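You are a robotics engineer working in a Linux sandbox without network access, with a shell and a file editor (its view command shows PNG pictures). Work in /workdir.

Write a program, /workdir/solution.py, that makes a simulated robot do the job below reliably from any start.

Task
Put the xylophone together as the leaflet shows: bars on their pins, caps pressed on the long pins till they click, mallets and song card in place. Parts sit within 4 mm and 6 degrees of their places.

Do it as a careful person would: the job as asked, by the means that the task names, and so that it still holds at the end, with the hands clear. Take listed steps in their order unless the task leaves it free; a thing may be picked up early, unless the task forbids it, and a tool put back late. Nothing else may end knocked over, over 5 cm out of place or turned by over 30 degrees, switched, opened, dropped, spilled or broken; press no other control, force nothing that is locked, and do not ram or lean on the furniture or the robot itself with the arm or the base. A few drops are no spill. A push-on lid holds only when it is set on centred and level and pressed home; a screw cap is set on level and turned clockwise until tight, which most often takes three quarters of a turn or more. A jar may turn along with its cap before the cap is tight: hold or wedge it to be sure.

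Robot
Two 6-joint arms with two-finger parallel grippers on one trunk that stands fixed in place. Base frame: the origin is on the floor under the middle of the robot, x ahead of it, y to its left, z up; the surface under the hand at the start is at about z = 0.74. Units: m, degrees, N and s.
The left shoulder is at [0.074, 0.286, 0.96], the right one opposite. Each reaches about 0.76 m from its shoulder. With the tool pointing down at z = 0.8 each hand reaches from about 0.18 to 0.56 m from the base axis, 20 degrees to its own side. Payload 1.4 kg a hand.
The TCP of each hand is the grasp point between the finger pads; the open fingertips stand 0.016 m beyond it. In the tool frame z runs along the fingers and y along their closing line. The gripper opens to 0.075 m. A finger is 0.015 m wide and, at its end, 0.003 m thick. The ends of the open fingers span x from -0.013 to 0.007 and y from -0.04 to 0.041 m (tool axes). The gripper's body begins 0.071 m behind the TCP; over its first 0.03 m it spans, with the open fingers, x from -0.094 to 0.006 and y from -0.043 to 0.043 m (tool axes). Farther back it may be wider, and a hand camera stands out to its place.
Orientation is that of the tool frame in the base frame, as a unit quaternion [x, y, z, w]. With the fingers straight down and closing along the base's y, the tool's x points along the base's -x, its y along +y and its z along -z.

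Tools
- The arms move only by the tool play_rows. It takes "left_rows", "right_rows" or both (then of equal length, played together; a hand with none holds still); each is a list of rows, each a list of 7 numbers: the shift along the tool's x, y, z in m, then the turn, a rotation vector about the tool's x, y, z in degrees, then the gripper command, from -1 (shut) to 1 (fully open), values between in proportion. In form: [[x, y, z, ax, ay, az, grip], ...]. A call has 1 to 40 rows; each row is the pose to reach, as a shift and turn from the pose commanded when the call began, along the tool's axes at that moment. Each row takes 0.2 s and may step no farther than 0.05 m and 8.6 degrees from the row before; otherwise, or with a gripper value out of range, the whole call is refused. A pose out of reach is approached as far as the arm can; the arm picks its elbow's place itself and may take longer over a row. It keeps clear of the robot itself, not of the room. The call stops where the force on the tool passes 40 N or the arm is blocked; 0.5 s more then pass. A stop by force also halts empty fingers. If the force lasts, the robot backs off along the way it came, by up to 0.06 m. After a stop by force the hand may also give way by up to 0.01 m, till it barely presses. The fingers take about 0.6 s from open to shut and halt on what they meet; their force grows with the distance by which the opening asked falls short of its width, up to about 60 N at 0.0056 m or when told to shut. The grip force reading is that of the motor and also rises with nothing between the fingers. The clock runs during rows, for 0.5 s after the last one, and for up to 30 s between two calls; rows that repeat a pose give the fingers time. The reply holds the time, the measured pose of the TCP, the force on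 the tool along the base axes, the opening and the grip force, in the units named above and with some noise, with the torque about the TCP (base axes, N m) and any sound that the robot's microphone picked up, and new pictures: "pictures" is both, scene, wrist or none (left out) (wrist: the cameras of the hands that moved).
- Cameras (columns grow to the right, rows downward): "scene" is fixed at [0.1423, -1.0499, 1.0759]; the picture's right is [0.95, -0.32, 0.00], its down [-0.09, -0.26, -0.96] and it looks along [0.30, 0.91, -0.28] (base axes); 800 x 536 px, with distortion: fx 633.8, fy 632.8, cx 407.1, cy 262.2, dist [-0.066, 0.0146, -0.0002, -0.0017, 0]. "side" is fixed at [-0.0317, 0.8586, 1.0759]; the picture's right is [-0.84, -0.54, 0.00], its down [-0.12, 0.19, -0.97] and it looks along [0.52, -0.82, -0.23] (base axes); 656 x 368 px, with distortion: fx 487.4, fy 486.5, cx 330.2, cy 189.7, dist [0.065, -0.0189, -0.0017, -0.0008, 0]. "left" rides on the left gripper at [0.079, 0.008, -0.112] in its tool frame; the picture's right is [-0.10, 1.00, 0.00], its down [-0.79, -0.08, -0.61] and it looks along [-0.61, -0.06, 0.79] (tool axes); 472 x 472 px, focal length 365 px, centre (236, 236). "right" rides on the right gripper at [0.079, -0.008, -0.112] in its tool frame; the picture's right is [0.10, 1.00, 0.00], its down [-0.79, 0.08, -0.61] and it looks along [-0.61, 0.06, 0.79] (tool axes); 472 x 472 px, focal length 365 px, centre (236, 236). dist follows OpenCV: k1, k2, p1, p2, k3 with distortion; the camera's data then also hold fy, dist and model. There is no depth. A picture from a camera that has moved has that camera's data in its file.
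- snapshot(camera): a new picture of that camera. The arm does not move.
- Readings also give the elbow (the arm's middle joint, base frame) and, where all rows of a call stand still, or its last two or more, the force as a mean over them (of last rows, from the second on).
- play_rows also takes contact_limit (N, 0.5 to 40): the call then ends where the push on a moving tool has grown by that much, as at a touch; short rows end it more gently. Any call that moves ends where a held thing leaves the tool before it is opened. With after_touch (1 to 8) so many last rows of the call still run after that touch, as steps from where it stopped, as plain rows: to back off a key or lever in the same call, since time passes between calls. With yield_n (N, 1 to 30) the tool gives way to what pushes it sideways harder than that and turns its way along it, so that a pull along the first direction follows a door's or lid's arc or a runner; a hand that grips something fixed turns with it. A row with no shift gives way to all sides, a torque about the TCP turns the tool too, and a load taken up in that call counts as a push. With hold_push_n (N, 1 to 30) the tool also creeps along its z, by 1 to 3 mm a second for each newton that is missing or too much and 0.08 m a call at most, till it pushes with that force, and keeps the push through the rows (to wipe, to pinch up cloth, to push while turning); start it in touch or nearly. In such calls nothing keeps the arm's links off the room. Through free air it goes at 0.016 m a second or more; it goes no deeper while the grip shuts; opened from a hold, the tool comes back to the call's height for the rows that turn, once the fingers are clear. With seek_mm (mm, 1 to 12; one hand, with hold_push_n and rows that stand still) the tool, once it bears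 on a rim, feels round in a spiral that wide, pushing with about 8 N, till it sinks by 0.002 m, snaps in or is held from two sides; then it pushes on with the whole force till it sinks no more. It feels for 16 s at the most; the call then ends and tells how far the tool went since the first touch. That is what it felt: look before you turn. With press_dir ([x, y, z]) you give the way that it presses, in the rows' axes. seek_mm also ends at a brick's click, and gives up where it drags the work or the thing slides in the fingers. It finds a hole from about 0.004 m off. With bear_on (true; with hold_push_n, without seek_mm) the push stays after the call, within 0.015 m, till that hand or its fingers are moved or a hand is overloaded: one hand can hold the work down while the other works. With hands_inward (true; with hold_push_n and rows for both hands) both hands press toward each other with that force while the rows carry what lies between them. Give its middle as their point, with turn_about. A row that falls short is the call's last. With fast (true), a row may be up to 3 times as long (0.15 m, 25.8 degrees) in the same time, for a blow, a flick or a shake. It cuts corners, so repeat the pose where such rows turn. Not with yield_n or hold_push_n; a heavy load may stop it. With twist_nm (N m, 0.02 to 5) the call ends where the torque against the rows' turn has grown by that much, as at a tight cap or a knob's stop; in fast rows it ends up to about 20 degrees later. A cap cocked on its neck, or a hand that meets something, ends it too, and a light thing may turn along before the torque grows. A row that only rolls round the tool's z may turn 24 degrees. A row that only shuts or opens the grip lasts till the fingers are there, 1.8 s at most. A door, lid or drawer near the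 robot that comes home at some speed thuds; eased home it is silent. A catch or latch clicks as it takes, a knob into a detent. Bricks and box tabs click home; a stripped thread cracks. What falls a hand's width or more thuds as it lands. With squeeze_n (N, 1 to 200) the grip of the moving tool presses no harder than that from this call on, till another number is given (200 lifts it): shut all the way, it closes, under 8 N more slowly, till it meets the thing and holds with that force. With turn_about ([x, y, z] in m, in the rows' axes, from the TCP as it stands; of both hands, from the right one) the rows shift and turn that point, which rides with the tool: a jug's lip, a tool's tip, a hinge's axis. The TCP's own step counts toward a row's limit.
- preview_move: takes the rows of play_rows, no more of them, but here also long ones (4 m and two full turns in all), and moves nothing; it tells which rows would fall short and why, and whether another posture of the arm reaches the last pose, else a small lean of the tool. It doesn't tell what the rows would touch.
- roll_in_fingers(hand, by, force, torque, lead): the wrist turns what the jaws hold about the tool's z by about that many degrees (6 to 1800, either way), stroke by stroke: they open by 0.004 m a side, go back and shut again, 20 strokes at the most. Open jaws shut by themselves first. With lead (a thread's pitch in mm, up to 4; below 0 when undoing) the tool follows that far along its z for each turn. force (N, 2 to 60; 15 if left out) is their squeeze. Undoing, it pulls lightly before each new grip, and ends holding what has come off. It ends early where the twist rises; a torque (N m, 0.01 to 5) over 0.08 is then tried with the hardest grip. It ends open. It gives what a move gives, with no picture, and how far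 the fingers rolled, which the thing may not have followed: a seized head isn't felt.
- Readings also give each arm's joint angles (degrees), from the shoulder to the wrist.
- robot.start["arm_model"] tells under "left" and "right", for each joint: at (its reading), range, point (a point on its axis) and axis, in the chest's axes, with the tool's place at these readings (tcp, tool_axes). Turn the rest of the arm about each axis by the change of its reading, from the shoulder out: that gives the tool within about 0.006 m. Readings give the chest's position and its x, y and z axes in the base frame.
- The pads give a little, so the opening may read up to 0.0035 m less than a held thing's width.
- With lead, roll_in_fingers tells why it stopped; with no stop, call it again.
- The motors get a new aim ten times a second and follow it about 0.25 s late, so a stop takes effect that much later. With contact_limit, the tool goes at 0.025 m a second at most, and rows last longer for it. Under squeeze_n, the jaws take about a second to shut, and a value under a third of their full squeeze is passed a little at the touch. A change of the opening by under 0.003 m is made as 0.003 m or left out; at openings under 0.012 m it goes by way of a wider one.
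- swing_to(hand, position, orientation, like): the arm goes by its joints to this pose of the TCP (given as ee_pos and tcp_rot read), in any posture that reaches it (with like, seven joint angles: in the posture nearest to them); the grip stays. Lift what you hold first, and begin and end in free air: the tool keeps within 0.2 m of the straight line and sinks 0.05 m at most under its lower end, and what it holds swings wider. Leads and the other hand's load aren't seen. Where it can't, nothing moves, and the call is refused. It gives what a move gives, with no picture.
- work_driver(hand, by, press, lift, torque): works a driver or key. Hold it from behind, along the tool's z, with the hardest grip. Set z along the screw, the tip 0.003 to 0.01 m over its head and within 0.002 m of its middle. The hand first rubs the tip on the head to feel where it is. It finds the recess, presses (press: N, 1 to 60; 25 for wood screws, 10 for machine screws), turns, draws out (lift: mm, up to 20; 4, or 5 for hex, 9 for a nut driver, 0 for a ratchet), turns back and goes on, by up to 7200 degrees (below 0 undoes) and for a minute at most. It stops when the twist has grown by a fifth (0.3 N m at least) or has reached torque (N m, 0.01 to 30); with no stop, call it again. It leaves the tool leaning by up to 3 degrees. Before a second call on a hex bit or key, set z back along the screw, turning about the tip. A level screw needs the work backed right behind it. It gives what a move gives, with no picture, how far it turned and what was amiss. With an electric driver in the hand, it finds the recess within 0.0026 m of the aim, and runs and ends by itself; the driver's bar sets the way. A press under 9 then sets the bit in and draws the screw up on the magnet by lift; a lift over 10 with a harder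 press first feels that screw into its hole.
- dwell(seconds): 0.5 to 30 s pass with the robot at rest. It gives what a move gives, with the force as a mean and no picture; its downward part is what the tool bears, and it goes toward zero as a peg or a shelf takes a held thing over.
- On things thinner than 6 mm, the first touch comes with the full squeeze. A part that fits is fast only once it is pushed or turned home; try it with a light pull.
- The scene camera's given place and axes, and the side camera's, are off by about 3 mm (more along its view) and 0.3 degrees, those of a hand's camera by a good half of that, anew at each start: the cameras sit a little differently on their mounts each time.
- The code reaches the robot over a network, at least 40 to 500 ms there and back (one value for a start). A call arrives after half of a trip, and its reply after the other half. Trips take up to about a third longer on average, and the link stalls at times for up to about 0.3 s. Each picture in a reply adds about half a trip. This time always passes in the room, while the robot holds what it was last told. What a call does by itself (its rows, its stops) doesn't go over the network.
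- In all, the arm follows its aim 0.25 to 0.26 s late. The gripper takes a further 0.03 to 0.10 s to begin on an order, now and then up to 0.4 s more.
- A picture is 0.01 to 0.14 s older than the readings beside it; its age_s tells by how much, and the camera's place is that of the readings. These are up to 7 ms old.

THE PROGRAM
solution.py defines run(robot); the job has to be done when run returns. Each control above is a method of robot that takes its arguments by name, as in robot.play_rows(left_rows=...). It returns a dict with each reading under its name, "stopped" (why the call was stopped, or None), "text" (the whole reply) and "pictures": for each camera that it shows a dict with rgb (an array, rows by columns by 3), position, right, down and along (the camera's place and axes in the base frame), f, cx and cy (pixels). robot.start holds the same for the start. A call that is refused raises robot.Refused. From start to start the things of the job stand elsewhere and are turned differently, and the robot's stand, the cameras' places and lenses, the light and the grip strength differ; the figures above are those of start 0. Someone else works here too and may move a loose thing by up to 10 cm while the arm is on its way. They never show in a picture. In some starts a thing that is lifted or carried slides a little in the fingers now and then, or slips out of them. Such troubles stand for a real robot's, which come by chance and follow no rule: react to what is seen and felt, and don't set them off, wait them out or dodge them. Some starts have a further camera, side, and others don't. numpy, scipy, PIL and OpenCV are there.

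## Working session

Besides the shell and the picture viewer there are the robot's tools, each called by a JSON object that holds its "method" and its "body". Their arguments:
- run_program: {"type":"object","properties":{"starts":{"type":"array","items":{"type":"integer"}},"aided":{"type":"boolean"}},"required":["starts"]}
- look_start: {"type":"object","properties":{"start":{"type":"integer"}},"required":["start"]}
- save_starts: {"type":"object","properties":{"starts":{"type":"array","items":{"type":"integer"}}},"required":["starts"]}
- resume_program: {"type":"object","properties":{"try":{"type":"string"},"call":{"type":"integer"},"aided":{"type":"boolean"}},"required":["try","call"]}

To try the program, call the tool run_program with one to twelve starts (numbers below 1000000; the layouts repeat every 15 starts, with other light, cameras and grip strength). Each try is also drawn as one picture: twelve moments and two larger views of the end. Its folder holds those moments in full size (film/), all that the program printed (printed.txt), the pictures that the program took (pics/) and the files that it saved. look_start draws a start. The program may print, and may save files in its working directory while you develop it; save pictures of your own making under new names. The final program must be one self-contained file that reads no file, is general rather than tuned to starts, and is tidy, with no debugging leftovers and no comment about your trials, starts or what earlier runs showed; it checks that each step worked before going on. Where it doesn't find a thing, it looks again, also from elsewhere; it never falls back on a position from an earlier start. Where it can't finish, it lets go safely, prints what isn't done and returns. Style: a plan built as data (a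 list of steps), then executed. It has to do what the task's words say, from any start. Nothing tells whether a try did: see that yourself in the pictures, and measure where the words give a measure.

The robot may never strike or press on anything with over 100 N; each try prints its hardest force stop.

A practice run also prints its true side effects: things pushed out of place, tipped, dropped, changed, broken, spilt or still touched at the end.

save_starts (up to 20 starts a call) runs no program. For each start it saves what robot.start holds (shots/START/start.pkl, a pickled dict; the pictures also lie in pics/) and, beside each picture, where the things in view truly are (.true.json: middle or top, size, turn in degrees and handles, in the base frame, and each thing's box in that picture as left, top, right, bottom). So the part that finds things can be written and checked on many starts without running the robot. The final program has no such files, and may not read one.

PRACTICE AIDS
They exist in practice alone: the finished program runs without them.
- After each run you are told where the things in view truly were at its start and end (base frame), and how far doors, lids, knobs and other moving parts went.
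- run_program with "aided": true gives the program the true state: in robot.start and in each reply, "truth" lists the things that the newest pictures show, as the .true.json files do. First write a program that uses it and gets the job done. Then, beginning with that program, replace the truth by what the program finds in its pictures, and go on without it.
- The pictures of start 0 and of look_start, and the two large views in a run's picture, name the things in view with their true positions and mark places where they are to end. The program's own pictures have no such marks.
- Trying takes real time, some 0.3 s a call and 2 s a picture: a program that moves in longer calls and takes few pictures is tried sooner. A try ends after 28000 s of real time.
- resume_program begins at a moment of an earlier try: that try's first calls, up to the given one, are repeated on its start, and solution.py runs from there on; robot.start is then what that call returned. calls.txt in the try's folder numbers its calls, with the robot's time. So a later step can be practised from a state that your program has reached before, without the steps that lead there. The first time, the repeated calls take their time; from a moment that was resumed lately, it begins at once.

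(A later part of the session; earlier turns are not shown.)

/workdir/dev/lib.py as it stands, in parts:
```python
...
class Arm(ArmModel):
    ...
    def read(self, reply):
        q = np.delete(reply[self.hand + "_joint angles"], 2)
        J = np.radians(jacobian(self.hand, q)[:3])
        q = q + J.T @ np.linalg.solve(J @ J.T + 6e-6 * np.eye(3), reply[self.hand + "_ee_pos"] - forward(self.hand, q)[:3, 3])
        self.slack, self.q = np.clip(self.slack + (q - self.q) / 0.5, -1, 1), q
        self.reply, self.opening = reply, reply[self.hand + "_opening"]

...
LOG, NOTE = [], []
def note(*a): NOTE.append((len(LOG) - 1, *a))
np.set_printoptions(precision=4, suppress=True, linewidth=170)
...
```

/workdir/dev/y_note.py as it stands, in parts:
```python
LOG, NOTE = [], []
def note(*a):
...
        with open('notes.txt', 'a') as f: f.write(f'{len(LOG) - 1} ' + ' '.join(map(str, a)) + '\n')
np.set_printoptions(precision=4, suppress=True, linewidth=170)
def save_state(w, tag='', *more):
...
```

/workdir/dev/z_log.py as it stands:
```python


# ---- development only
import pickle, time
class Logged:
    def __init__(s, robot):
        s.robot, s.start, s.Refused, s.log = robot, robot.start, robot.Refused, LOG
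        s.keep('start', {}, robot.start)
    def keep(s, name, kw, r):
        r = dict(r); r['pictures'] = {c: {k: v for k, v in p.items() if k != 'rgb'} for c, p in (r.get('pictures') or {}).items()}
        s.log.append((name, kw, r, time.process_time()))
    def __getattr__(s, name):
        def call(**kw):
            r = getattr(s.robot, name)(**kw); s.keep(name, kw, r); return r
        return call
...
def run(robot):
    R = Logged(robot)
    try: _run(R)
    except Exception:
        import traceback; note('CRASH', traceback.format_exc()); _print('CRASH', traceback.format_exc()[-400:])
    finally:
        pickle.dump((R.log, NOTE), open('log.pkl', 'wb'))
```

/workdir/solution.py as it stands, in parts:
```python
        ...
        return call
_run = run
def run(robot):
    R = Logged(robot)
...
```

{"method": "run_program", "body": {"starts": [15,17,24,41]}}

```text
start 15: the program ran to its end; ended at 1274 s after 679 calls; force stops 0; side effects: none; picture: runs/010_start15/film.png
truly, at the start (base frame, m): xylophone frame middle [0.562, 0.002, 0.769], turned -87.0 degrees; xylophone bar middle [0.55, 0.329, 0.745], turned -85.0 degrees; xylophone bar middle [0.485, -0.593, 0.745], turned 75.0 degrees; xylophone bar middle [0.576, 0.22, 0.745], turned -96.0 degrees; xylophone bar middle [0.347, -0.36, 0.745], turned 35.0 degrees; xylophone bar middle [0.255, 0.293, 0.745], turned 133.0 degrees; xylophone bar middle [0.647, -0.308, 0.745], turned -103.0 degrees; xylophone bar middle [0.558, 0.28, 0.745], turned -89.0 degrees; xylophone bar middle [0.316, -0.207, 0.745], turned 57.0 degrees; xylophone mallet middle [0.757, -0.303, 0.754], turned -166.0 degrees; xylophone mallet middle [0.318, -0.248, 0.755], turned -130.0 degrees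; song card middle [0.572, 0.49, 0.781], turned -12.0 degrees; pin cap middle [0.372, 0.226, 0.747], turned -89.0 degrees; pin cap middle [0.55, 0.423, 0.747], turned 32.0 degrees; pin cap middle [0.325, -0.013, 0.747], turned 26.0 degrees; pin cap middle [0.459, 0.269, 0.747], turned 141.0 degrees
truly, at the end (base frame, m): xylophone frame middle [0.35, 0.028, 0.769], turned -86.0 degrees; xylophone bar middle [0.355, 0.169, 0.781], turned -87.0 degrees; xylophone bar middle [0.359, 0.128, 0.781], turned 93.0 degrees; xylophone bar middle [0.361, 0.09, 0.781], turned -86.0 degrees; xylophone bar middle [0.363, 0.048, 0.781], turned 94.0 degrees; xylophone bar middle [0.367, 0.01, 0.781], turned 94.0 degrees; xylophone bar middle [0.368, -0.032, 0.781], turned -86.0 degrees; xylophone bar middle [0.371, -0.07, 0.781], turned -86.0 degrees; xylophone bar middle [0.373, -0.112, 0.781], turned 94.0 degrees; xylophone mallet middle [0.252, 0.109, 0.77], turned 93.0 degrees; xylophone mallet middle [0.262, -0.065, 0.77], turned -86.0 degrees; song card middle [0.459, -0.044, 0.789], turned -86.0 degrees; pin cap middle [0.399, 0.131, 0.796], turned -176.0 degrees; pin cap middle [0.4, 0.091, 0.796], turned 20.0 degrees; pin cap middle [0.401, -0.029, 0.796], turned -13.0 degrees; pin cap middle [0.399, 0.171, 0.796], turned 130.0 degrees
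The xylophone is put together.

start 17: the program crashed; ended at 3184 s after 1793 calls; force stops 0; side effects: none; picture: runs/010_start17/film.png
truly, at the start (base frame, m): xylophone frame middle [0.53, 0.15, 0.769], turned -90.0 degrees; xylophone bar middle [0.689, 0.47, 0.745], turned -164.0 degrees; xylophone bar middle [0.548, -0.222, 0.745], turned -97.0 degrees; xylophone bar middle [0.553, 0.366, 0.745], turned -88.0 degrees; xylophone bar middle [0.579, -0.103, 0.745], turned -93.0 degrees; xylophone bar middle [0.289, 0.43, 0.745], turned 85.0 degrees; xylophone bar middle [0.572, -0.17, 0.745], turned -88.0 degrees; xylophone bar middle [0.49, 0.466, 0.745], turned 122.0 degrees; xylophone bar middle [0.414, -0.293, 0.745], turned 149.0 degrees; xylophone mallet middle [0.505, -0.375, 0.748], turned 179.0 degrees; xylophone mallet middle [0.625, -0.207, 0.748], turned -9.0 degrees; song card middle [0.513, 0.622, 0.781], turned -15.0 degrees; pin cap middle [0.37, 0.197, 0.747], turned 99.0 degrees; pin cap middle [0.433, 0.382, 0.747], turned 92.0 degrees; pin cap middle [0.585, 0.476, 0.747], turned 49.0 degrees; pin cap middle [0.366, 0.507, 0.747], turned 23.0 degrees
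truly, at the end (base frame, m): xylophone frame middle [0.402, 0.155, 0.769], turned -89.0 degrees; xylophone bar middle [0.414, 0.296, 0.781], turned 91.0 degrees; xylophone bar middle [0.23, 0.069, 0.745], turned 0.0 degrees; xylophone bar middle [0.415, 0.215, 0.781], turned -89.0 degrees; xylophone bar middle [0.23, 0.072, 0.756], turned 0.0 degrees; xylophone bar middle [0.417, 0.136, 0.781], turned 91.0 degrees; xylophone bar middle [0.417, 0.094, 0.781], turned -89.0 degrees; xylophone bar middle [0.418, 0.056, 0.781], turned 91.0 degrees; xylophone bar middle [0.42, 0.015, 0.781], turned 91.0 degrees; xylophone mallet middle [0.311, 0.063, 0.77], turned -88.0 degrees; xylophone mallet middle [0.307, 0.242, 0.77], turned 91.0 degrees; song card middle [0.508, 0.078, 0.789], turned -89.0 degrees; pin cap middle [0.452, 0.136, 0.796], turned 114.0 degrees; pin cap middle [0.456, 0.256, 0.796], turned 32.0 degrees; pin cap middle [0.451, 0.096, 0.796], turned 35.0 degrees; pin cap middle [0.453, 0.176, 0.796], turned -55.0 degrees
Setback: the orange bar is not where it was.
Setback: the orange bar is not where it was.
Setback: the orange bar is not where it was.
Setback: the orange bar is not where it was.
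Setback: the orange bar is not where it was.
Setback: the orange bar is not where it was.
Setback: the green bar does not go into its seat.
Setback: the green bar does not go into its seat.
Setback: the green bar does not go into its seat.
Setback: the green bar does not go into its seat.
Setback: the green bar does not go into its seat.
Setback: the green bar does not go into its seat.
Not done: put the orange bar on its pins; put the green bar on its pins.
Traceback (most recent call last):
  File "solution.py", line 1930, in run
    pickle.dump((R.log, NOTE), open('log.pkl', 'wb'))
    ~~~~~~~~~~~^^^^^^^^^^^^^^^^^^^^^^^^^^^^^^^^^^^^^^
_pickle.PicklingError: Can't pickle <class '<run_path>.Setback'>: import of module '<run_path>' failed

start 24: the program crashed; ended at 1539 s after 891 calls; force stops 0; side effects: none; picture: runs/010_start24/film.png
truly, at the start (base frame, m): xylophone frame middle [0.542, 0.135, 0.769], turned -92.0 degrees; xylophone bar middle [0.313, 0.476, 0.745], turned 142.0 degrees; xylophone bar middle [0.71, -0.153, 0.745], turned -51.0 degrees; xylophone bar middle [0.543, 0.347, 0.745], turned -94.0 degrees; xylophone bar middle [0.319, 0.014, 0.745], turned 172.0 degrees; xylophone bar middle [0.737, 0.584, 0.745], turned -166.0 degrees; xylophone bar middle [0.537, -0.189, 0.745], turned 71.0 degrees; xylophone bar middle [0.514, 0.508, 0.745], turned 22.0 degrees; xylophone bar middle [0.568, -0.094, 0.745], turned -79.0 degrees; xylophone mallet middle [0.737, -0.133, 0.757], turned 22.0 degrees; xylophone mallet middle [0.504, -0.18, 0.757], turned -170.0 degrees; song card middle [0.538, 0.638, 0.781], turned -19.0 degrees; pin cap middle [0.378, 0.37, 0.747], turned -82.0 degrees; pin cap middle [0.509,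 0.413, 0.747], turned -40.0 degrees; pin cap middle [0.67, 0.462, 0.747], turned 173.0 degrees; pin cap middle [0.299, 0.26, 0.747], turned 114.0 degrees
truly, at the end (base frame, m): xylophone frame middle [0.445, 0.127, 0.769], turned -91.0 degrees; xylophone bar middle [0.461, 0.267, 0.781], turned 90.0 degrees; xylophone bar middle [0.461, 0.228, 0.781], turned -90.0 degrees; xylophone bar middle [0.46, 0.188, 0.781], turned -91.0 degrees; xylophone bar middle [0.46, 0.148, 0.781], turned -90.0 degrees; xylophone bar middle [0.458, 0.108, 0.781], turned 89.0 degrees; xylophone bar middle [0.458, 0.066, 0.781], turned 89.0 degrees; xylophone bar middle [0.458, 0.028, 0.781], turned 90.0 degrees; xylophone bar middle [0.457, -0.014, 0.781], turned -91.0 degrees; xylophone mallet middle [0.352, 0.217, 0.77], turned 90.0 degrees; xylophone mallet middle [0.35, 0.038, 0.77], turned -91.0 degrees; song card middle [0.552, 0.045, 0.789], turned -91.0 degrees; pin cap middle [0.501, 0.227, 0.796], turned -96.0 degrees; pin cap middle [0.504, 0.267, 0.796], turned -54.0 degrees; pin cap middle [0.489, 0.027, 0.796], turned 159.0 degrees; pin cap middle [0.496, 0.147, 0.796], turned 96.0 degrees
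Setback: the left arm cannot reach there.
The xylophone is put together.
Traceback (most recent call last):
  File "solution.py", line 1930, in run
    pickle.dump((R.log, NOTE), open('log.pkl', 'wb'))
    ~~~~~~~~~~~^^^^^^^^^^^^^^^^^^^^^^^^^^^^^^^^^^^^^^
_pickle.PicklingError: Can't pickle <class '<run_path>.Setback'>: import of module '<run_path>' failed

start 41: the program crashed; ended at 1511 s after 852 calls; force stops 1, the hardest at 40 N; side effects: none; picture: runs/010_start41/film.png
truly, at the start (base frame, m): xylophone frame middle [0.355, 0.045, 0.769], turned 1.0 degrees; xylophone bar middle [0.568, 0.395, 0.745], turned 73.0 degrees; xylophone bar middle [0.74, -0.332, 0.745], turned 14.0 degrees; xylophone bar middle [0.59, 0.197, 0.745], turned -5.0 degrees; xylophone bar middle [0.471, -0.232, 0.745], turned -83.0 degrees; xylophone bar middle [0.308, 0.307, 0.745], turned 72.0 degrees; xylophone bar middle [0.373, -0.16, 0.745], turned -53.0 degrees; xylophone bar middle [0.491, 0.62, 0.745], turned -19.0 degrees; xylophone bar middle [0.618, -0.156, 0.745], turned -81.0 degrees; xylophone mallet middle [0.491, -0.243, 0.757], turned 128.0 degrees; xylophone mallet middle [0.453, -0.486, 0.748], turned -32.0 degrees; song card middle [0.576, 0.497, 0.781], turned 6.0 degrees; pin cap middle [0.407, 0.274, 0.747], turned -32.0 degrees; pin cap middle [0.644, 0.155, 0.747], turned -86.0 degrees; pin cap middle [0.635, 0.307, 0.747], turned -60.0 degrees; pin cap middle [0.552, 0.291, 0.747], turned -7.0 degrees
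truly, at the end (base frame, m): xylophone frame middle [0.355, 0.046, 0.769], turned 1.0 degrees; xylophone bar middle [0.214, 0.059, 0.781], turned 1.0 degrees; xylophone bar middle [0.262, -0.2, 0.745], turned 180.0 degrees; xylophone bar middle [0.294, 0.06, 0.781], turned 1.0 degrees; xylophone bar middle [0.334, 0.059, 0.781], turned 1.0 degrees; xylophone bar middle [0.374, 0.062, 0.781], turned 1.0 degrees; xylophone bar middle [0.414, 0.06, 0.781], turned 1.0 degrees; xylophone bar middle [0.454, 0.064, 0.781], turned -179.0 degrees; xylophone bar middle [0.495, 0.064, 0.781], turned 1.0 degrees; xylophone mallet middle [0.446, -0.047, 0.77], turned 1.0 degrees; xylophone mallet middle [0.267, -0.05, 0.77], turned -179.0 degrees; song card middle [0.433, 0.149, 0.789], turned 1.0 degrees; pin cap middle [0.214, 0.1, 0.796], turned -121.0 degrees; pin cap middle [0.638, 0.161, 0.747], turned -83.0 degrees; pin cap middle [0.334, 0.096, 0.796], turned -152.0 degrees; pin cap middle [0.294, 0.097, 0.796], turned -99.0 degrees
Setback: the orange bar is not where it was.
Setback: the orange bar is not where it was.
Setback: the orange bar is not where it was.
Setback: the orange bar is not where it was.
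Setback: the orange bar is not where it was.
Setback: the orange bar is not where it was.
Setback: the cap 7 does not click.
Setback: the right arm was stopped: stopped in row 4 (right hand): the force on the tool passed its limit at 40 N (the readings are from after the stop); the commanded pose is now the measured one.
Setback: the cap 6 is not where it was.
Setback: the fingers missed the cap 4.
Setback: the cap 8 does not click.
Setback: there is no way to bring the cap 7 to its place.
Setback: there is no way to bring the cap 7 to its place.
Setback: there is no way to bring the cap 7 to its place.
Setback: there is no way to bring the cap 7 to its place.
Setback: there is no way to bring the cap 7 to its place.
Setback: there is no way to bring the cap 7 to its place.
Setback: there is no way to bring the cap 7 to its place.
Setback: there is no way to bring the cap 7 to its place.
Setback: there is no way to bring the cap 7 to its place.
Setback: there is no way to bring the cap 7 to its place.
Setback: there is no way to bring the cap 7 to its place.
Setback: there is no way to bring the cap 7 to its place.
Setback: there is no way to bring the cap 7 to its place.
Setback: there is no way to bring the cap 7 to its place.
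Setback: there is no way to bring the cap 7 to its place.
Setback: there is no way to bring the cap 7 to its place.
Setback: there is no way to bring the cap 7 to its place.
Setback: there is no way to bring the cap 7 to its place.
Setback: the fingers missed the mallet 2.
Setback: the fingers missed the mallet 1.
Not done: put the orange bar on its pins; press a cap on the blue bar's long pin; press a cap on the purple bar's long pin; press a cap on the pink bar's long pin.
Traceback (most recent call last):
  File "solution.py", line 1930, in run
    pickle.dump((R.log, NOTE), open('log.pkl', 'wb'))
    ~~~~~~~~~~~^^^^^^^^^^^^^^^^^^^^^^^^^^^^^^^^^^^^^^
_pickle.PicklingError: Can't pickle <class '<run_path>.Setback'>: import of module '<run_path>' failed
```

```bash
cd /workdir
python - <<'E'
s=open('/workdir/dev/y_note.py').read()
s=s.replace("def note(*a): NOTE.append((len(LOG) - 1, *a))","def note(*a):\n    a = [str(x) if isinstance(x, Exception) else x for x in a]; NOTE.append((len(LOG) - 1, *a))\n    if LOG and a[0] != 'state':\n        with open('notes.txt', 'a') as f: f.write(f'{len(LOG) - 1} ' + ' '.join(map(str, a)) + '\\n')")
open('/workdir/dev/y_note.py','w').write(s)
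s=open('/workdir/dev/z_log.py').read()
i=s.index("        open('notes.txt'"); s=s[:i]
s=s.replace("_run = run\n","_run, _print = run, print\ndef print(*a):\n    if not str(a[0]).startswith('Setback'): _print(str(a[0])[:300])\n").replace("print('CRASH', traceback.format_exc()[-400:])","_print('CRASH', traceback.format_exc()[-400:])")
open('/workdir/dev/z_log.py','w').write(s)
E
ls runs/010_start17 | head -40 | tr '\n' ' '; grep -v "^[0-9]* \(sight\|shut\|saved\)" runs/010_start15/notes.txt | cut -c1-150 | sed 's/  */ /g' | head -210
```

```text
calls.txt film film.png log.pkl pics printed.txt solution.py state_1371.pkl state_138.pkl state_1393.pkl state_1415.pkl state_1438.pkl state_1461.pkl state_1488.pkl state_1516.pkl state_1552.pkl state_1584.pkl state_1615.pkl state_1647.pkl state_1685.pkl state_1709.pkl state_1732.pkl state_1760.pkl state_1791.pkl state_197.pkl state_276.pkl state_296.pkl state_85.pkl 85 missing []
85 HOME [ 0.5615 -0.0004 0.74 ] -87 [0.35 0.02 0.74]
85 GRASP yellow bar left [0.5755 0.2182 0.7401] tilt 20 cost 0.2 to [0.415 0.375 0.74 ]
95 held yellow bar 56/1.00 [-0.1 -0.3 -0.3] [-0.4 0.5 -0.2]
98 held yellow bar 56/1.00 [0. 0. 0.] [ 0.1 -0. -0.1]
100 PUT yellow bar [-4.7 0.9 -1.1 0.1 0.8 -0. ]
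103 GRASP mallet 1 right [ 0.2729 -0.3011 0.7505] tilt 14 cost 0.0 to [ 0.232 -0.2928 0.7505]
113 held mallet 1 22/0.73 [ 0.1 0.8 -0.5] [-1.3 -1.9 -1.5]
116 held mallet 1 30/1.00 [ 0.1 -0.1 0.2] [ 0.2 -0.3 -0.5]
118 PUT mallet 1 [ 2.8 2.6 1.3 0.6 -0.5 -0.2]
121 GRASP pink bar right [ 0.313 -0.2097 0.74 ] tilt 10 cost 0.0 to [ 0.34 -0.25 0.74]
129 held pink bar 47/1.00 [0.1 0.3 0.2] [ 1. 0.1 -0.5]
132 held pink bar 47/1.00 [-0. 0.1 0. ] [ 0.1 -0. -0.2]
134 PUT pink bar [-3.3 -0.3 -0.8 -0.1 0.8 0.2]
137 GRASP cap 4 right [ 0.3677 -0.1233 0.7397] tilt 10 cost 0.0 to [ 0.44 -0.25 0.74]
145 held cap 4 33/0.75 [ 0.1 0.2 -0. ] [ 1.4 -1.3 0.7]
148 held cap 4 39/0.89 [-0. -0. 0.] [-0. -0. 0.2]
150 PUT cap 4 [-3.9 0.1 -1.3 0. 0.7 0.1]
153 GRASP cap 6 right [ 0.3238 -0.0147 0.7397] tilt 10 cost 0.0 to [ 0.415 -0.325 0.74 ]
161 held cap 6 37/0.84 [ 0.1 0. -0. ] [ 0.4 -1.5 0.6]
164 held cap 6 33/0.75 [ 0.1 -0.1 -0. ] [-0.1 0.1 0.2]
166 PUT cap 6 [-2.2 0.2 -1. -0.2 0.6 0.1]
169 GRASP frame left [ 0.5615 -0.0004 0.74 ] tilt 30 cost 2.5 to [0.35 0.02 0.74]
179 towed [-5.9738 0.5604 0. ] [-7.9 -6.1 -7.9 -0.9 1.5 -0. ]
189 found frame [0.3481 0.0273 0.7397] -87 (0.66, 441)
189 frame now [ 0.5 4.6 -0.3 -0. 0.1 0.5] [-7.4 -1.5 -0.3 -0. 0.1 0.4]
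189 GRASP red bar left [0.5503 0.3283 0.7399] tilt 10 cost 0.2 to [0.3549 0.1679 0.7756]
197 held red bar 44/1.00 [-0.1 -0.2 -0.3] [-0.2 1.5 -0.5]
200 held red bar 38/0.86 [-0. -0. -0.] [-0. 0. 0.1]
200 base 122/0.92 [ 1.3 0.2 -0.4 -0.1 0.1 -0. ]
202 base 114/0.92 [ 0.5 -0.4 0.2 -0. -0. -0. ]
205 TRY red bar (0, 0) [-1. 1. 17.9 0.5 0.9 0.1] [-1.2 1.2 -0.3 0.4 0.6 0.2]
209 base 134/0.91 [-0.9 0.4 -0.3 -0.1 -0. 0.1]
209 SEATED red bar 80/0.82 [-1. 0.7 -0.2 -0. -0. -0.1]
209 GRASP orange bar right [ 0.4831 -0.5969 0.74 ] tilt 20 cost 1.7 to [0.3572 0.1262 0.7757]
218 poise 4 0.42 0.14 [ 0.04 0.79 0. -0.06 0. -0.1 ]
221 held orange bar 52/0.95 [ 0.1 -0.1 0.1] [ 0.2 -0.4 -0.2]
225 held orange bar 53/0.96 [0.1 0.1 0. ] [ 0.2 -0. -0.3]
225 base 119/0.90 [-0.7 0.9 -0.5 -0. -0.1 0. ]
227 base 115/0.88 [ 0.9 0.1 -0.3 0. -0.1 0. ]
232 poise 5 0.69 0.33 [ 0.09 0.81 0. 0.01 0. -0.26]
234 TRY orange bar (0, 0) [-0.4 -1.7 14. -0.7 0.8 -0.3] [-1.7 -1.2 0.6 -0.1 0.4 -0.1]
238 base 128/0.89 [-0.1 0.8 0.5 0. 0. -0.1]
238 SEATED orange bar 89/0.98 [-1. -0.9 0.6 0. 0.1 -0.1]
238 GRASP yellow bar left [0.4105 0.3734 0.74 ] tilt 10 cost 1.3 to [0.3605 0.0861 0.7757]
248 held yellow bar 48/0.98 [-0. 0. -0.1] [-0.6 -0.1 0.8]
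251 held yellow bar 49/1.00 [-0.1 -0. -0. ] [-0.1 -0. 0.2]
251 base 119/0.85 [-0.4 -0.5 -0.9 -0. -0. 0. ]
253 base 103/0.84 [-0.1 -0.2 0.1 0. 0. -0. ]
258 TRY yellow bar (0, 0) [-0.5 1.5 19.5 0.5 1.1 0.3] [-1.4 1.3 0.3 0.4 0.7 0.1]
262 base 142/0.85 [-0.4 0.2 -0. -0. -0. 0.1]
262 SEATED yellow bar 92/1.00 [-0.9 1.2 0.5 -0. -0.1 0.3]
262 GRASP green bar right [ 0.3439 -0.3623 0.74 ] tilt 10 cost 1.3 to [0.3622 0.0467 0.7757]
271 held green bar 55/0.98 [0. 0.1 0.2] [-1. -0.6 0.5]
274 held green bar 56/1.00 [0. 0. 0.] [-0. -0. 0.1]
274 base 102/0.84 [ 0.1 1.2 -0.2 0.2 -0. 0.1]
276 base 90/0.83 [ 0.8 -0. -0.6 0.1 0. 0.1]
279 TRY green bar (0, 0) [-1.4 -2. 16.5 -0.9 1.2 -0.3] [-2.3 -1.3 -0.3 -0.4 0.7 -0.1]
283 base 108/0.84 [-0.1 0.9 0.4 0.1 0. -0. ]
283 SEATED green bar 91/1.00 [-1.8 -1. 0.2 0. 0. -0.1]
283 GRASP teal bar left [0.2537 0.2926 0.74 ] tilt 0 cost 1.3 to [0.3658 0.006 0.7757]
292 held teal bar 52/0.95 [ 0.1 -0.1 -0.5] [ 0.2 -0.6 0.3]
295 held teal bar 54/0.98 [-0. 0.2 0.1] [ 0.4 0. -0.5]
295 base 131/0.92 [-2.1 -1.9 0. -0.1 0.2 -0.1]
297 base 112/0.95 [ 0.6 0.5 0.6 0. 0.1 -0. ]
300 TRY teal bar (0, 0) [-1. 1.5 17.1 0.4 1. 0.2] [ 0.3 0.9 -0.6 0.5 0.5 0.2]
304 base 143/0.95 [-1.1 -0.4 0.1 -0.2 0.1 0.2]
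304 SEATED teal bar 105/0.99 [ 1.5 1.1 -1.1 -0. -0. 0.1]
304 GRASP mallet 2 right [ 0.6922 -0.3223 0.7617] tilt 45 cost 5.2 to [0.515 0.059 0.7505]
313 held mallet 2 None None None
317 held mallet 2 11/0.50 [0.1 0.2 0.2] [ 0.3 1.1 -0.5]
319 PUT mallet 2 [ 2. -1.4 -0.9 -0.4 -0.6 -0. ]
322 GRASP blue bar right [ 0.6454 -0.3113 0.7401] tilt 30 cost 2.3 to [ 0.3666 -0.0326 0.7757]
331 held blue bar 50/1.00 [ 0.5 -0.1 0.6] [ 0.7 -0.7 -0.4]
334 held blue bar 51/1.00 [ 0.1 0. -0.2] [ 0.2 -0.1 -0.2]
334 base 100/0.83 [ 0.6 0.6 -0.8 0.1 0.1 0.1]
336 base 108/0.86 [ 0.5 -0.3 -0. 0. 0. 0.2]
339 TRY blue bar (0, 0) [-1.3 -1.8 17.7 -0.9 1.2 -0.4] [-1.5 -1.9 -0.8 -0.6 0.6 -0.3]
343 base 97/0.83 [ 0.5 1.3 0.5 0. 0.1 -0.2]
343 SEATED blue bar 76/1.00 [-1.6 -0.9 0.5 -0. -0. 0.2]
343 GRASP purple bar left [0.5575 0.2792 0.74 ] tilt 20 cost 1.5 to [ 0.3697 -0.0735 0.7757]
352 held purple bar 49/1.00 [ 0.1 -0.3 0. ] [-0.2 0.7 0. ]
355 held purple bar 49/1.00 [ 0. 0.1 -0.1] [ 0.1 0.1 -0.1]
355 base 98/0.90 [-0.8 -0.3 -0.1 0. 0.2 -0. ]
357 base 94/0.90 [ 0. 0.1 -0.1 0.1 0.1 -0. ]
362 poise 5 0.41 0.15 [ 0.05 0.74 0. 0. 0. -0.1 ]
364 TRY purple bar (0, 0) [ 0.2 1.3 19.6 0.3 0.7 0.2] [-1.1 1. 0.1 0.5 0.5 -0. ]
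368 base 102/0.88 [-0.7 0.2 -0. 0.1 -0. 0.1]
368 SEATED purple bar 80/1.00 [-0.1 0.7 0.1 -0. 0. 0.1]
368 GRASP pink bar right [ 0.3367 -0.2503 0.74 ] tilt 10 cost 1.2 to [ 0.372 -0.1127 0.7757]
378 held pink bar 47/1.00 [0. 0.3 0.1] [ 1. -0.3 -0.4]
381 held pink bar 47/1.00 [ 0.2 -0. 0. ] [ 0.2 -0. -0.2]
381 base 58/0.81 [-0.3 0.3 -0.2 -0. -0.1 -0.1]
383 base 41/0.77 [-0.2 -1. -0.4 0. 0.1 0. ]
388 poise 5 0.46 0.07 [ 0.06 0.72 0. -0. 0. 0.13]
390 TRY pink bar (0, 0) [-1.1 -1.6 18.2 -0.9 1.2 -0. ] [-2.1 -2.3 -0.2 -0.7 0.9 -0.1]
394 base 63/0.84 [ 0.6 0.7 0.2 -0.1 0. -0. ]
394 SEATED pink bar 80/0.87 [ 1.6 -1.1 0.3 -0. 0. -0. ]
394 GRASP cap 7 left [0.458 0.2682 0.7399] tilt 10 cost 0.2 to [0.3957 0.1699 0.789 ]
403 held cap 7 28/0.64 [-0.1 -0.2 0. ] [0.1 1. 0.5]
406 held cap 7 33/0.75 [ 0.1 -0. -0. ] [-0. 0.1 0.1]
406 base 54/0.84 [-0.6 0.6 -0.3 -0.2 0.1 -0.3]
408 base 47/0.84 [ 0.6 -0.3 0.4 -0.1 0.1 -0. ]
411 TRY cap 7 (0, 0) [-1.4 0.7 5.5 -0. 0.8 0.2] [-0.6 0.4 0.1 -0.1 0.1 0. ]
415 SNAP 23 [-1.3 0.2 -2.4 -0. 0.3 0.1]
419 base 54/0.82 [-0.5 0.2 -0.2 -0.1 0. 0.2]
419 SEATED cap 7 38/0.86 [-0.5 0.1 0.8 0. 0. 0. ]
419 GRASP cap 5 left [0.3708 0.2254 0.7398] tilt 10 cost 0.4 to [0.3971 0.1296 0.789 ]
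427 held cap 5 37/0.84 [ 0.2 -0.1 -0. ] [-0.5 -0.6 0.1]
430 held cap 5 34/0.77 [0. 0. 0.] [0. 0.1 0.2]
430 base 50/0.75 [ 0.2 0.9 0. -0.1 -0. 0.1]
432 base 49/0.78 [-0.4 -0.3 -0.2 -0. 0. 0.1]
436 TRY cap 5 (0, 0) [-1.1 1.7 5.2 0.3 1.3 0.1] [-0.1 0.4 0.9 0.1 0.4 0. ]
438 SNAP 13 [-0.6 0.4 -1.4 0. 0.1 -0.1]
442 base 57/0.76 [-0.7 0.5 -0.5 -0.1 0. 0.1]
442 SEATED cap 5 40/0.91 [-0.5 -0. 0.9 0. 0. 0. ]
442 GRASP cap 3 left [0.5499 0.4221 0.74 ] tilt 20 cost 0.5 to [0.3978 0.0899 0.789 ]
450 held cap 3 32/0.73 [ 0.1 -0.2 -0. ] [-0.9 -1.9 0.1]
453 held cap 3 37/0.84 [ 0. -0. 0.] [ 0. -0. 0.]
453 base 32/0.71 [ 0.8 -0.3 -0.5 -0. -0.1 -0.1]
455 base 24/0.73 [ 0.4 -0.4 0.4 0. -0. -0.1]
459 poise 4 0.55 0.2 [ 0.08 0.92 0. 0.04 0. -0.13]
461 TRY cap 3 (0, 0) [-0.2 1.5 6. 0.7 0.7 0.3] [ 0.2 0.6 0.2 0. -0. 0.2]
465 SNAP 23 [-1.7 1.4 -3.1 0.3 0.4 0.1]
469 base 44/0.76 [-0.8 1.2 -0.7 -0.1 0. 0.2]
469 SEATED cap 3 40/0.91 [-0.7 0.3 0.9 0. 0. 0. ]
469 GRASP cap 8 right [ 0.5326 -0.267 0.7402] tilt 10 cost 0.3 to [0.3977 0.0484 0.789 ]
479 held cap 8 35/0.80 [ 0.2 -0.1 -0. ] [ 0.2 -1.1 0.4]
482 held cap 8 37/0.84 [ 0.1 0.1 -0. ] [ 0.1 0.2 -0.1]
482 base 36/0.73 [ 0.7 0.4 -0.7 -0.1 -0.1 0.1]
484 base 25/0.66 [-0.4 0.4 0. 0. -0. 0.1]
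489 TRY cap 8 (0, 0) [-0.7 -0.7 4. -0.2 0.5 -0.5] [-0.7 -0.2 1.7 -0.1 0.4 -0.2]
493 SNAP 23 [-1.5 -0.6 -3.6 -0.2 0.4 -0.1]
497 base 45/0.76 [ 0.2 1.5 -0.2 -0. 0.1 -0.1]
497 SEATED cap 8 42/0.95 [-0.7 0.1 1.2 -0. 0. -0. ]
497 GRASP cap 4 right [ 0.4361 -0.2499 0.74 ] tilt 10 cost 0.2 to [0.3988 0.0083 0.789 ]
506 held cap 4 33/0.75 [-0. 0. -0.] [ 0.6 -1. 0.6]
509 held cap 4 37/0.84 [-0. 0.1 0. ] [ 0.2 -0. -0.1]
509 base 42/0.74 [-0.3 0.1 -0.7 -0. -0. 0.1]
511 base 31/0.67 [ 0.1 -0.2 -0.4 0. 0.1 0.1]
516 TRY cap 4 (0, 0) [-0.2 -1.1 5.1 -0.6 1. -0.3] [-0.7 -0.8 0.9 0. 0.1 -0.1]
520 SNAP 23 [-2. -1.3 -3.2 -0.3 0.5 -0.1]
524 base 57/0.84 [ 0.3 1.4 0.4 -0. -0. -0.2]
524 SEATED cap 4 38/0.86 [-0.6 0. 1.1 0. 0. -0. ]
524 GRASP cap 6 right [ 0.4128 -0.3248 0.74 ] tilt 10 cost 0.2 to [ 0.3993 -0.0314 0.789 ]
533 held cap 6 32/0.73 [ 0. -0.1 -0. ] [ 0.5 -0.4 0.5]
536 held cap 6 34/0.77 [-0.1 0. 0. ] [ 0.1 -0. 0.1]
536 base 57/0.85 [-1. 0.3 -0.6 -0. 0.1 -0. ]
538 base 48/0.87 [ 0.3 -0.6 -0.4 -0. 0. 0.1]
542 poise 4 0.06 0.06 [ 0.01 1.08 0. -0.01 0. -0.05]
544 TRY cap 6 (0, 0) [-1.3 -1.4 4.1 -0.8 1.1 -0.1] [-1.1 -1.2 1.5 -0.3 0.4 -0.1]
547 SNAP 18 [-1.9 -1.6 -2. -0.5 0.5 -0. ]
551 base 67/0.83 [ 0.7 1.6 0.3 0.1 -0. -0.2]
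551 SEATED cap 6 38/0.86 [-0.6 -0.3 1.2 -0. 0. -0. ]
551 GRASP cap 1 right [ 0.5951 -0.2313 0.7402] tilt 20 cost 0.5 to [ 0.3996 -0.0706 0.789 ]
559 poise 4 1.38 0.0 [0.13 0.88 0. 0.13 0. 0.13]
562 held cap 1 35/0.80 [ 0.1 0.1 -0. ] [ 0. -2.3 0.2]
565 held cap 1 36/0.82 [-0.1 0.1 0.1] [0. 0.1 0.1]
565 base 55/0.83 [ 0.4 -0.1 -0.2 -0. 0.2 -0.2]
567 base 49/0.96 [-0.2 0. -0.3 0. 0.2 0. ]
571 TRY cap 1 (0, 0) [-0.5 -1.1 3.7 -0.9 1. -0.2] [-0.8 -1.3 0.9 -0.3 0.2 -0.1]
574 SNAP 18 [-2.6 -1.5 -2.4 -0.4 0.5 -0. ]
578 base 59/0.77 [ 1.1 0.7 0.8 0. -0. 0.1]
578 SEATED cap 1 40/0.91 [-0.6 -0. 0.8 0. 0. -0. ]
578 GRASP cap 2 right [ 0.6317 -0.2465 0.74 ] tilt 30 cost 1.0 to [ 0.3997 -0.1109 0.789 ]
586 held cap 2 37/0.84 [-0. -0. 0.1] [ 0.2 -0.6 -0.2]
589 held cap 2 39/0.89 [-0. 0. 0.] [ 0. 0. -0.]
589 base 32/0.76 [ 0.8 -0.5 -0.3 -0. 0. -0.1]
591 base 30/0.86 [-0.2 -0.2 -0.2 0. 0. 0.1]
596 poise 5 0.32 0.03 [-0.01 0.9 0. 0.09 0. 0.03]
598 TRY cap 2 (0, 0) [-0.9 -0.3 5.2 -0.3 1. 0. ] [ 0.2 -0.7 -0.1 -0.1 0.4 -0.1]
601 SNAP 18 [-3.6 -0.8 -3.3 -0.1 0.7 0. ]
605 base 35/0.62 [ 0.4 1.1 0.7 -0. -0. -0. ]
605 SEATED cap 2 43/0.98 [-0.5 -0.2 0.4 -0. -0. -0. ]
605 GRASP mallet 1 right [ 0.2284 -0.2917 0.7505] tilt 8 cost 0.0 to [ 0.2632 -0.1349 0.7688]
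614 held mallet 1 30/1.00 [-0. 0.3 -0. ] [ 0.2 0.3 -0.8]
618 held mallet 1 14/0.47 [-0. 0.2 0.1] [ 0. 0.2 -0.3]
618 base 20/1.00 [-0. 1.7 -1.2 0. 0. -0.1]
620 base 17/1.00 [ 0.1 -0.2 0.1 -0. -0. -0.1]
624 TRY mallet 1 (0, 0) [ 1.8 -1.5 7.3 -0.9 -1. 0.2] [ 1. -0.3 2.5 -0.4 -0.6 0.2]
628 base 57/1.00 [ 0.3 1.5 -0.4 -0. -0. -0.2]
628 SEATED mallet 1 None None
628 GRASP mallet 2 left [0.5136 0.057 0.7505] tilt 2 cost 0.4 to [0.2465 0.175 0.7688]
639 held mallet 2 24/1.00 [ 0.1 0.9 -0.1] [-0.4 -1.3 -3.3]
643 held mallet 2 None None None
643 base 26/1.00 [-0.3 0.3 -0.9 0. -0. 0.1]
645 base 24/1.00 [-0.1 -0. 0. -0.1 0. 0.1]
650 poise 5 0.57 0.25 [-0.02 0.89 0. 0.02 0. 0.24]
652 TRY mallet 2 (0, 0) [ 2.1 0.5 7.6 0.8 -0.7 -0.1] [ 2.2 1.3 3.3 0.7 -0.7 -0.1]
656 base 42/1.00 [-1.5 0. -0.1 -0. 0. 0.3]
656 SEATED mallet 2 None None
656 GRASP song card left [0.5707 0.4887 0.7464] tilt 20 cost 1.0 to [ 0.459 -0.0482 0.7538]
665 held song card 23/0.62 [1. 0. 1.] [-0.3 -1.1 0. ]
668 held song card 14/0.38 [ 0.1 0.1 -0.3] [0. 0.5 0.1]
668 base 23/0.96 [-0.7 -0.1 0. 0.1 0. 0.1]
670 base 22/1.00 [-0.6 -0.2 0.2 0.1 0. 0. ]
674 TRY song card (0, 0) [-2. -1.3 8.9 -0.8 0.9 0.1] [-3.1 -1.6 -0.8 -0.4 0.6 0.1]
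678 base 32/1.00 [-1.1 0.4 -0.1 -0. 0.1 0.1]
678 SEATED song card 76/0.67 [ 0.1 -2.7 -0.4 -0.2 0. -0.1]
```

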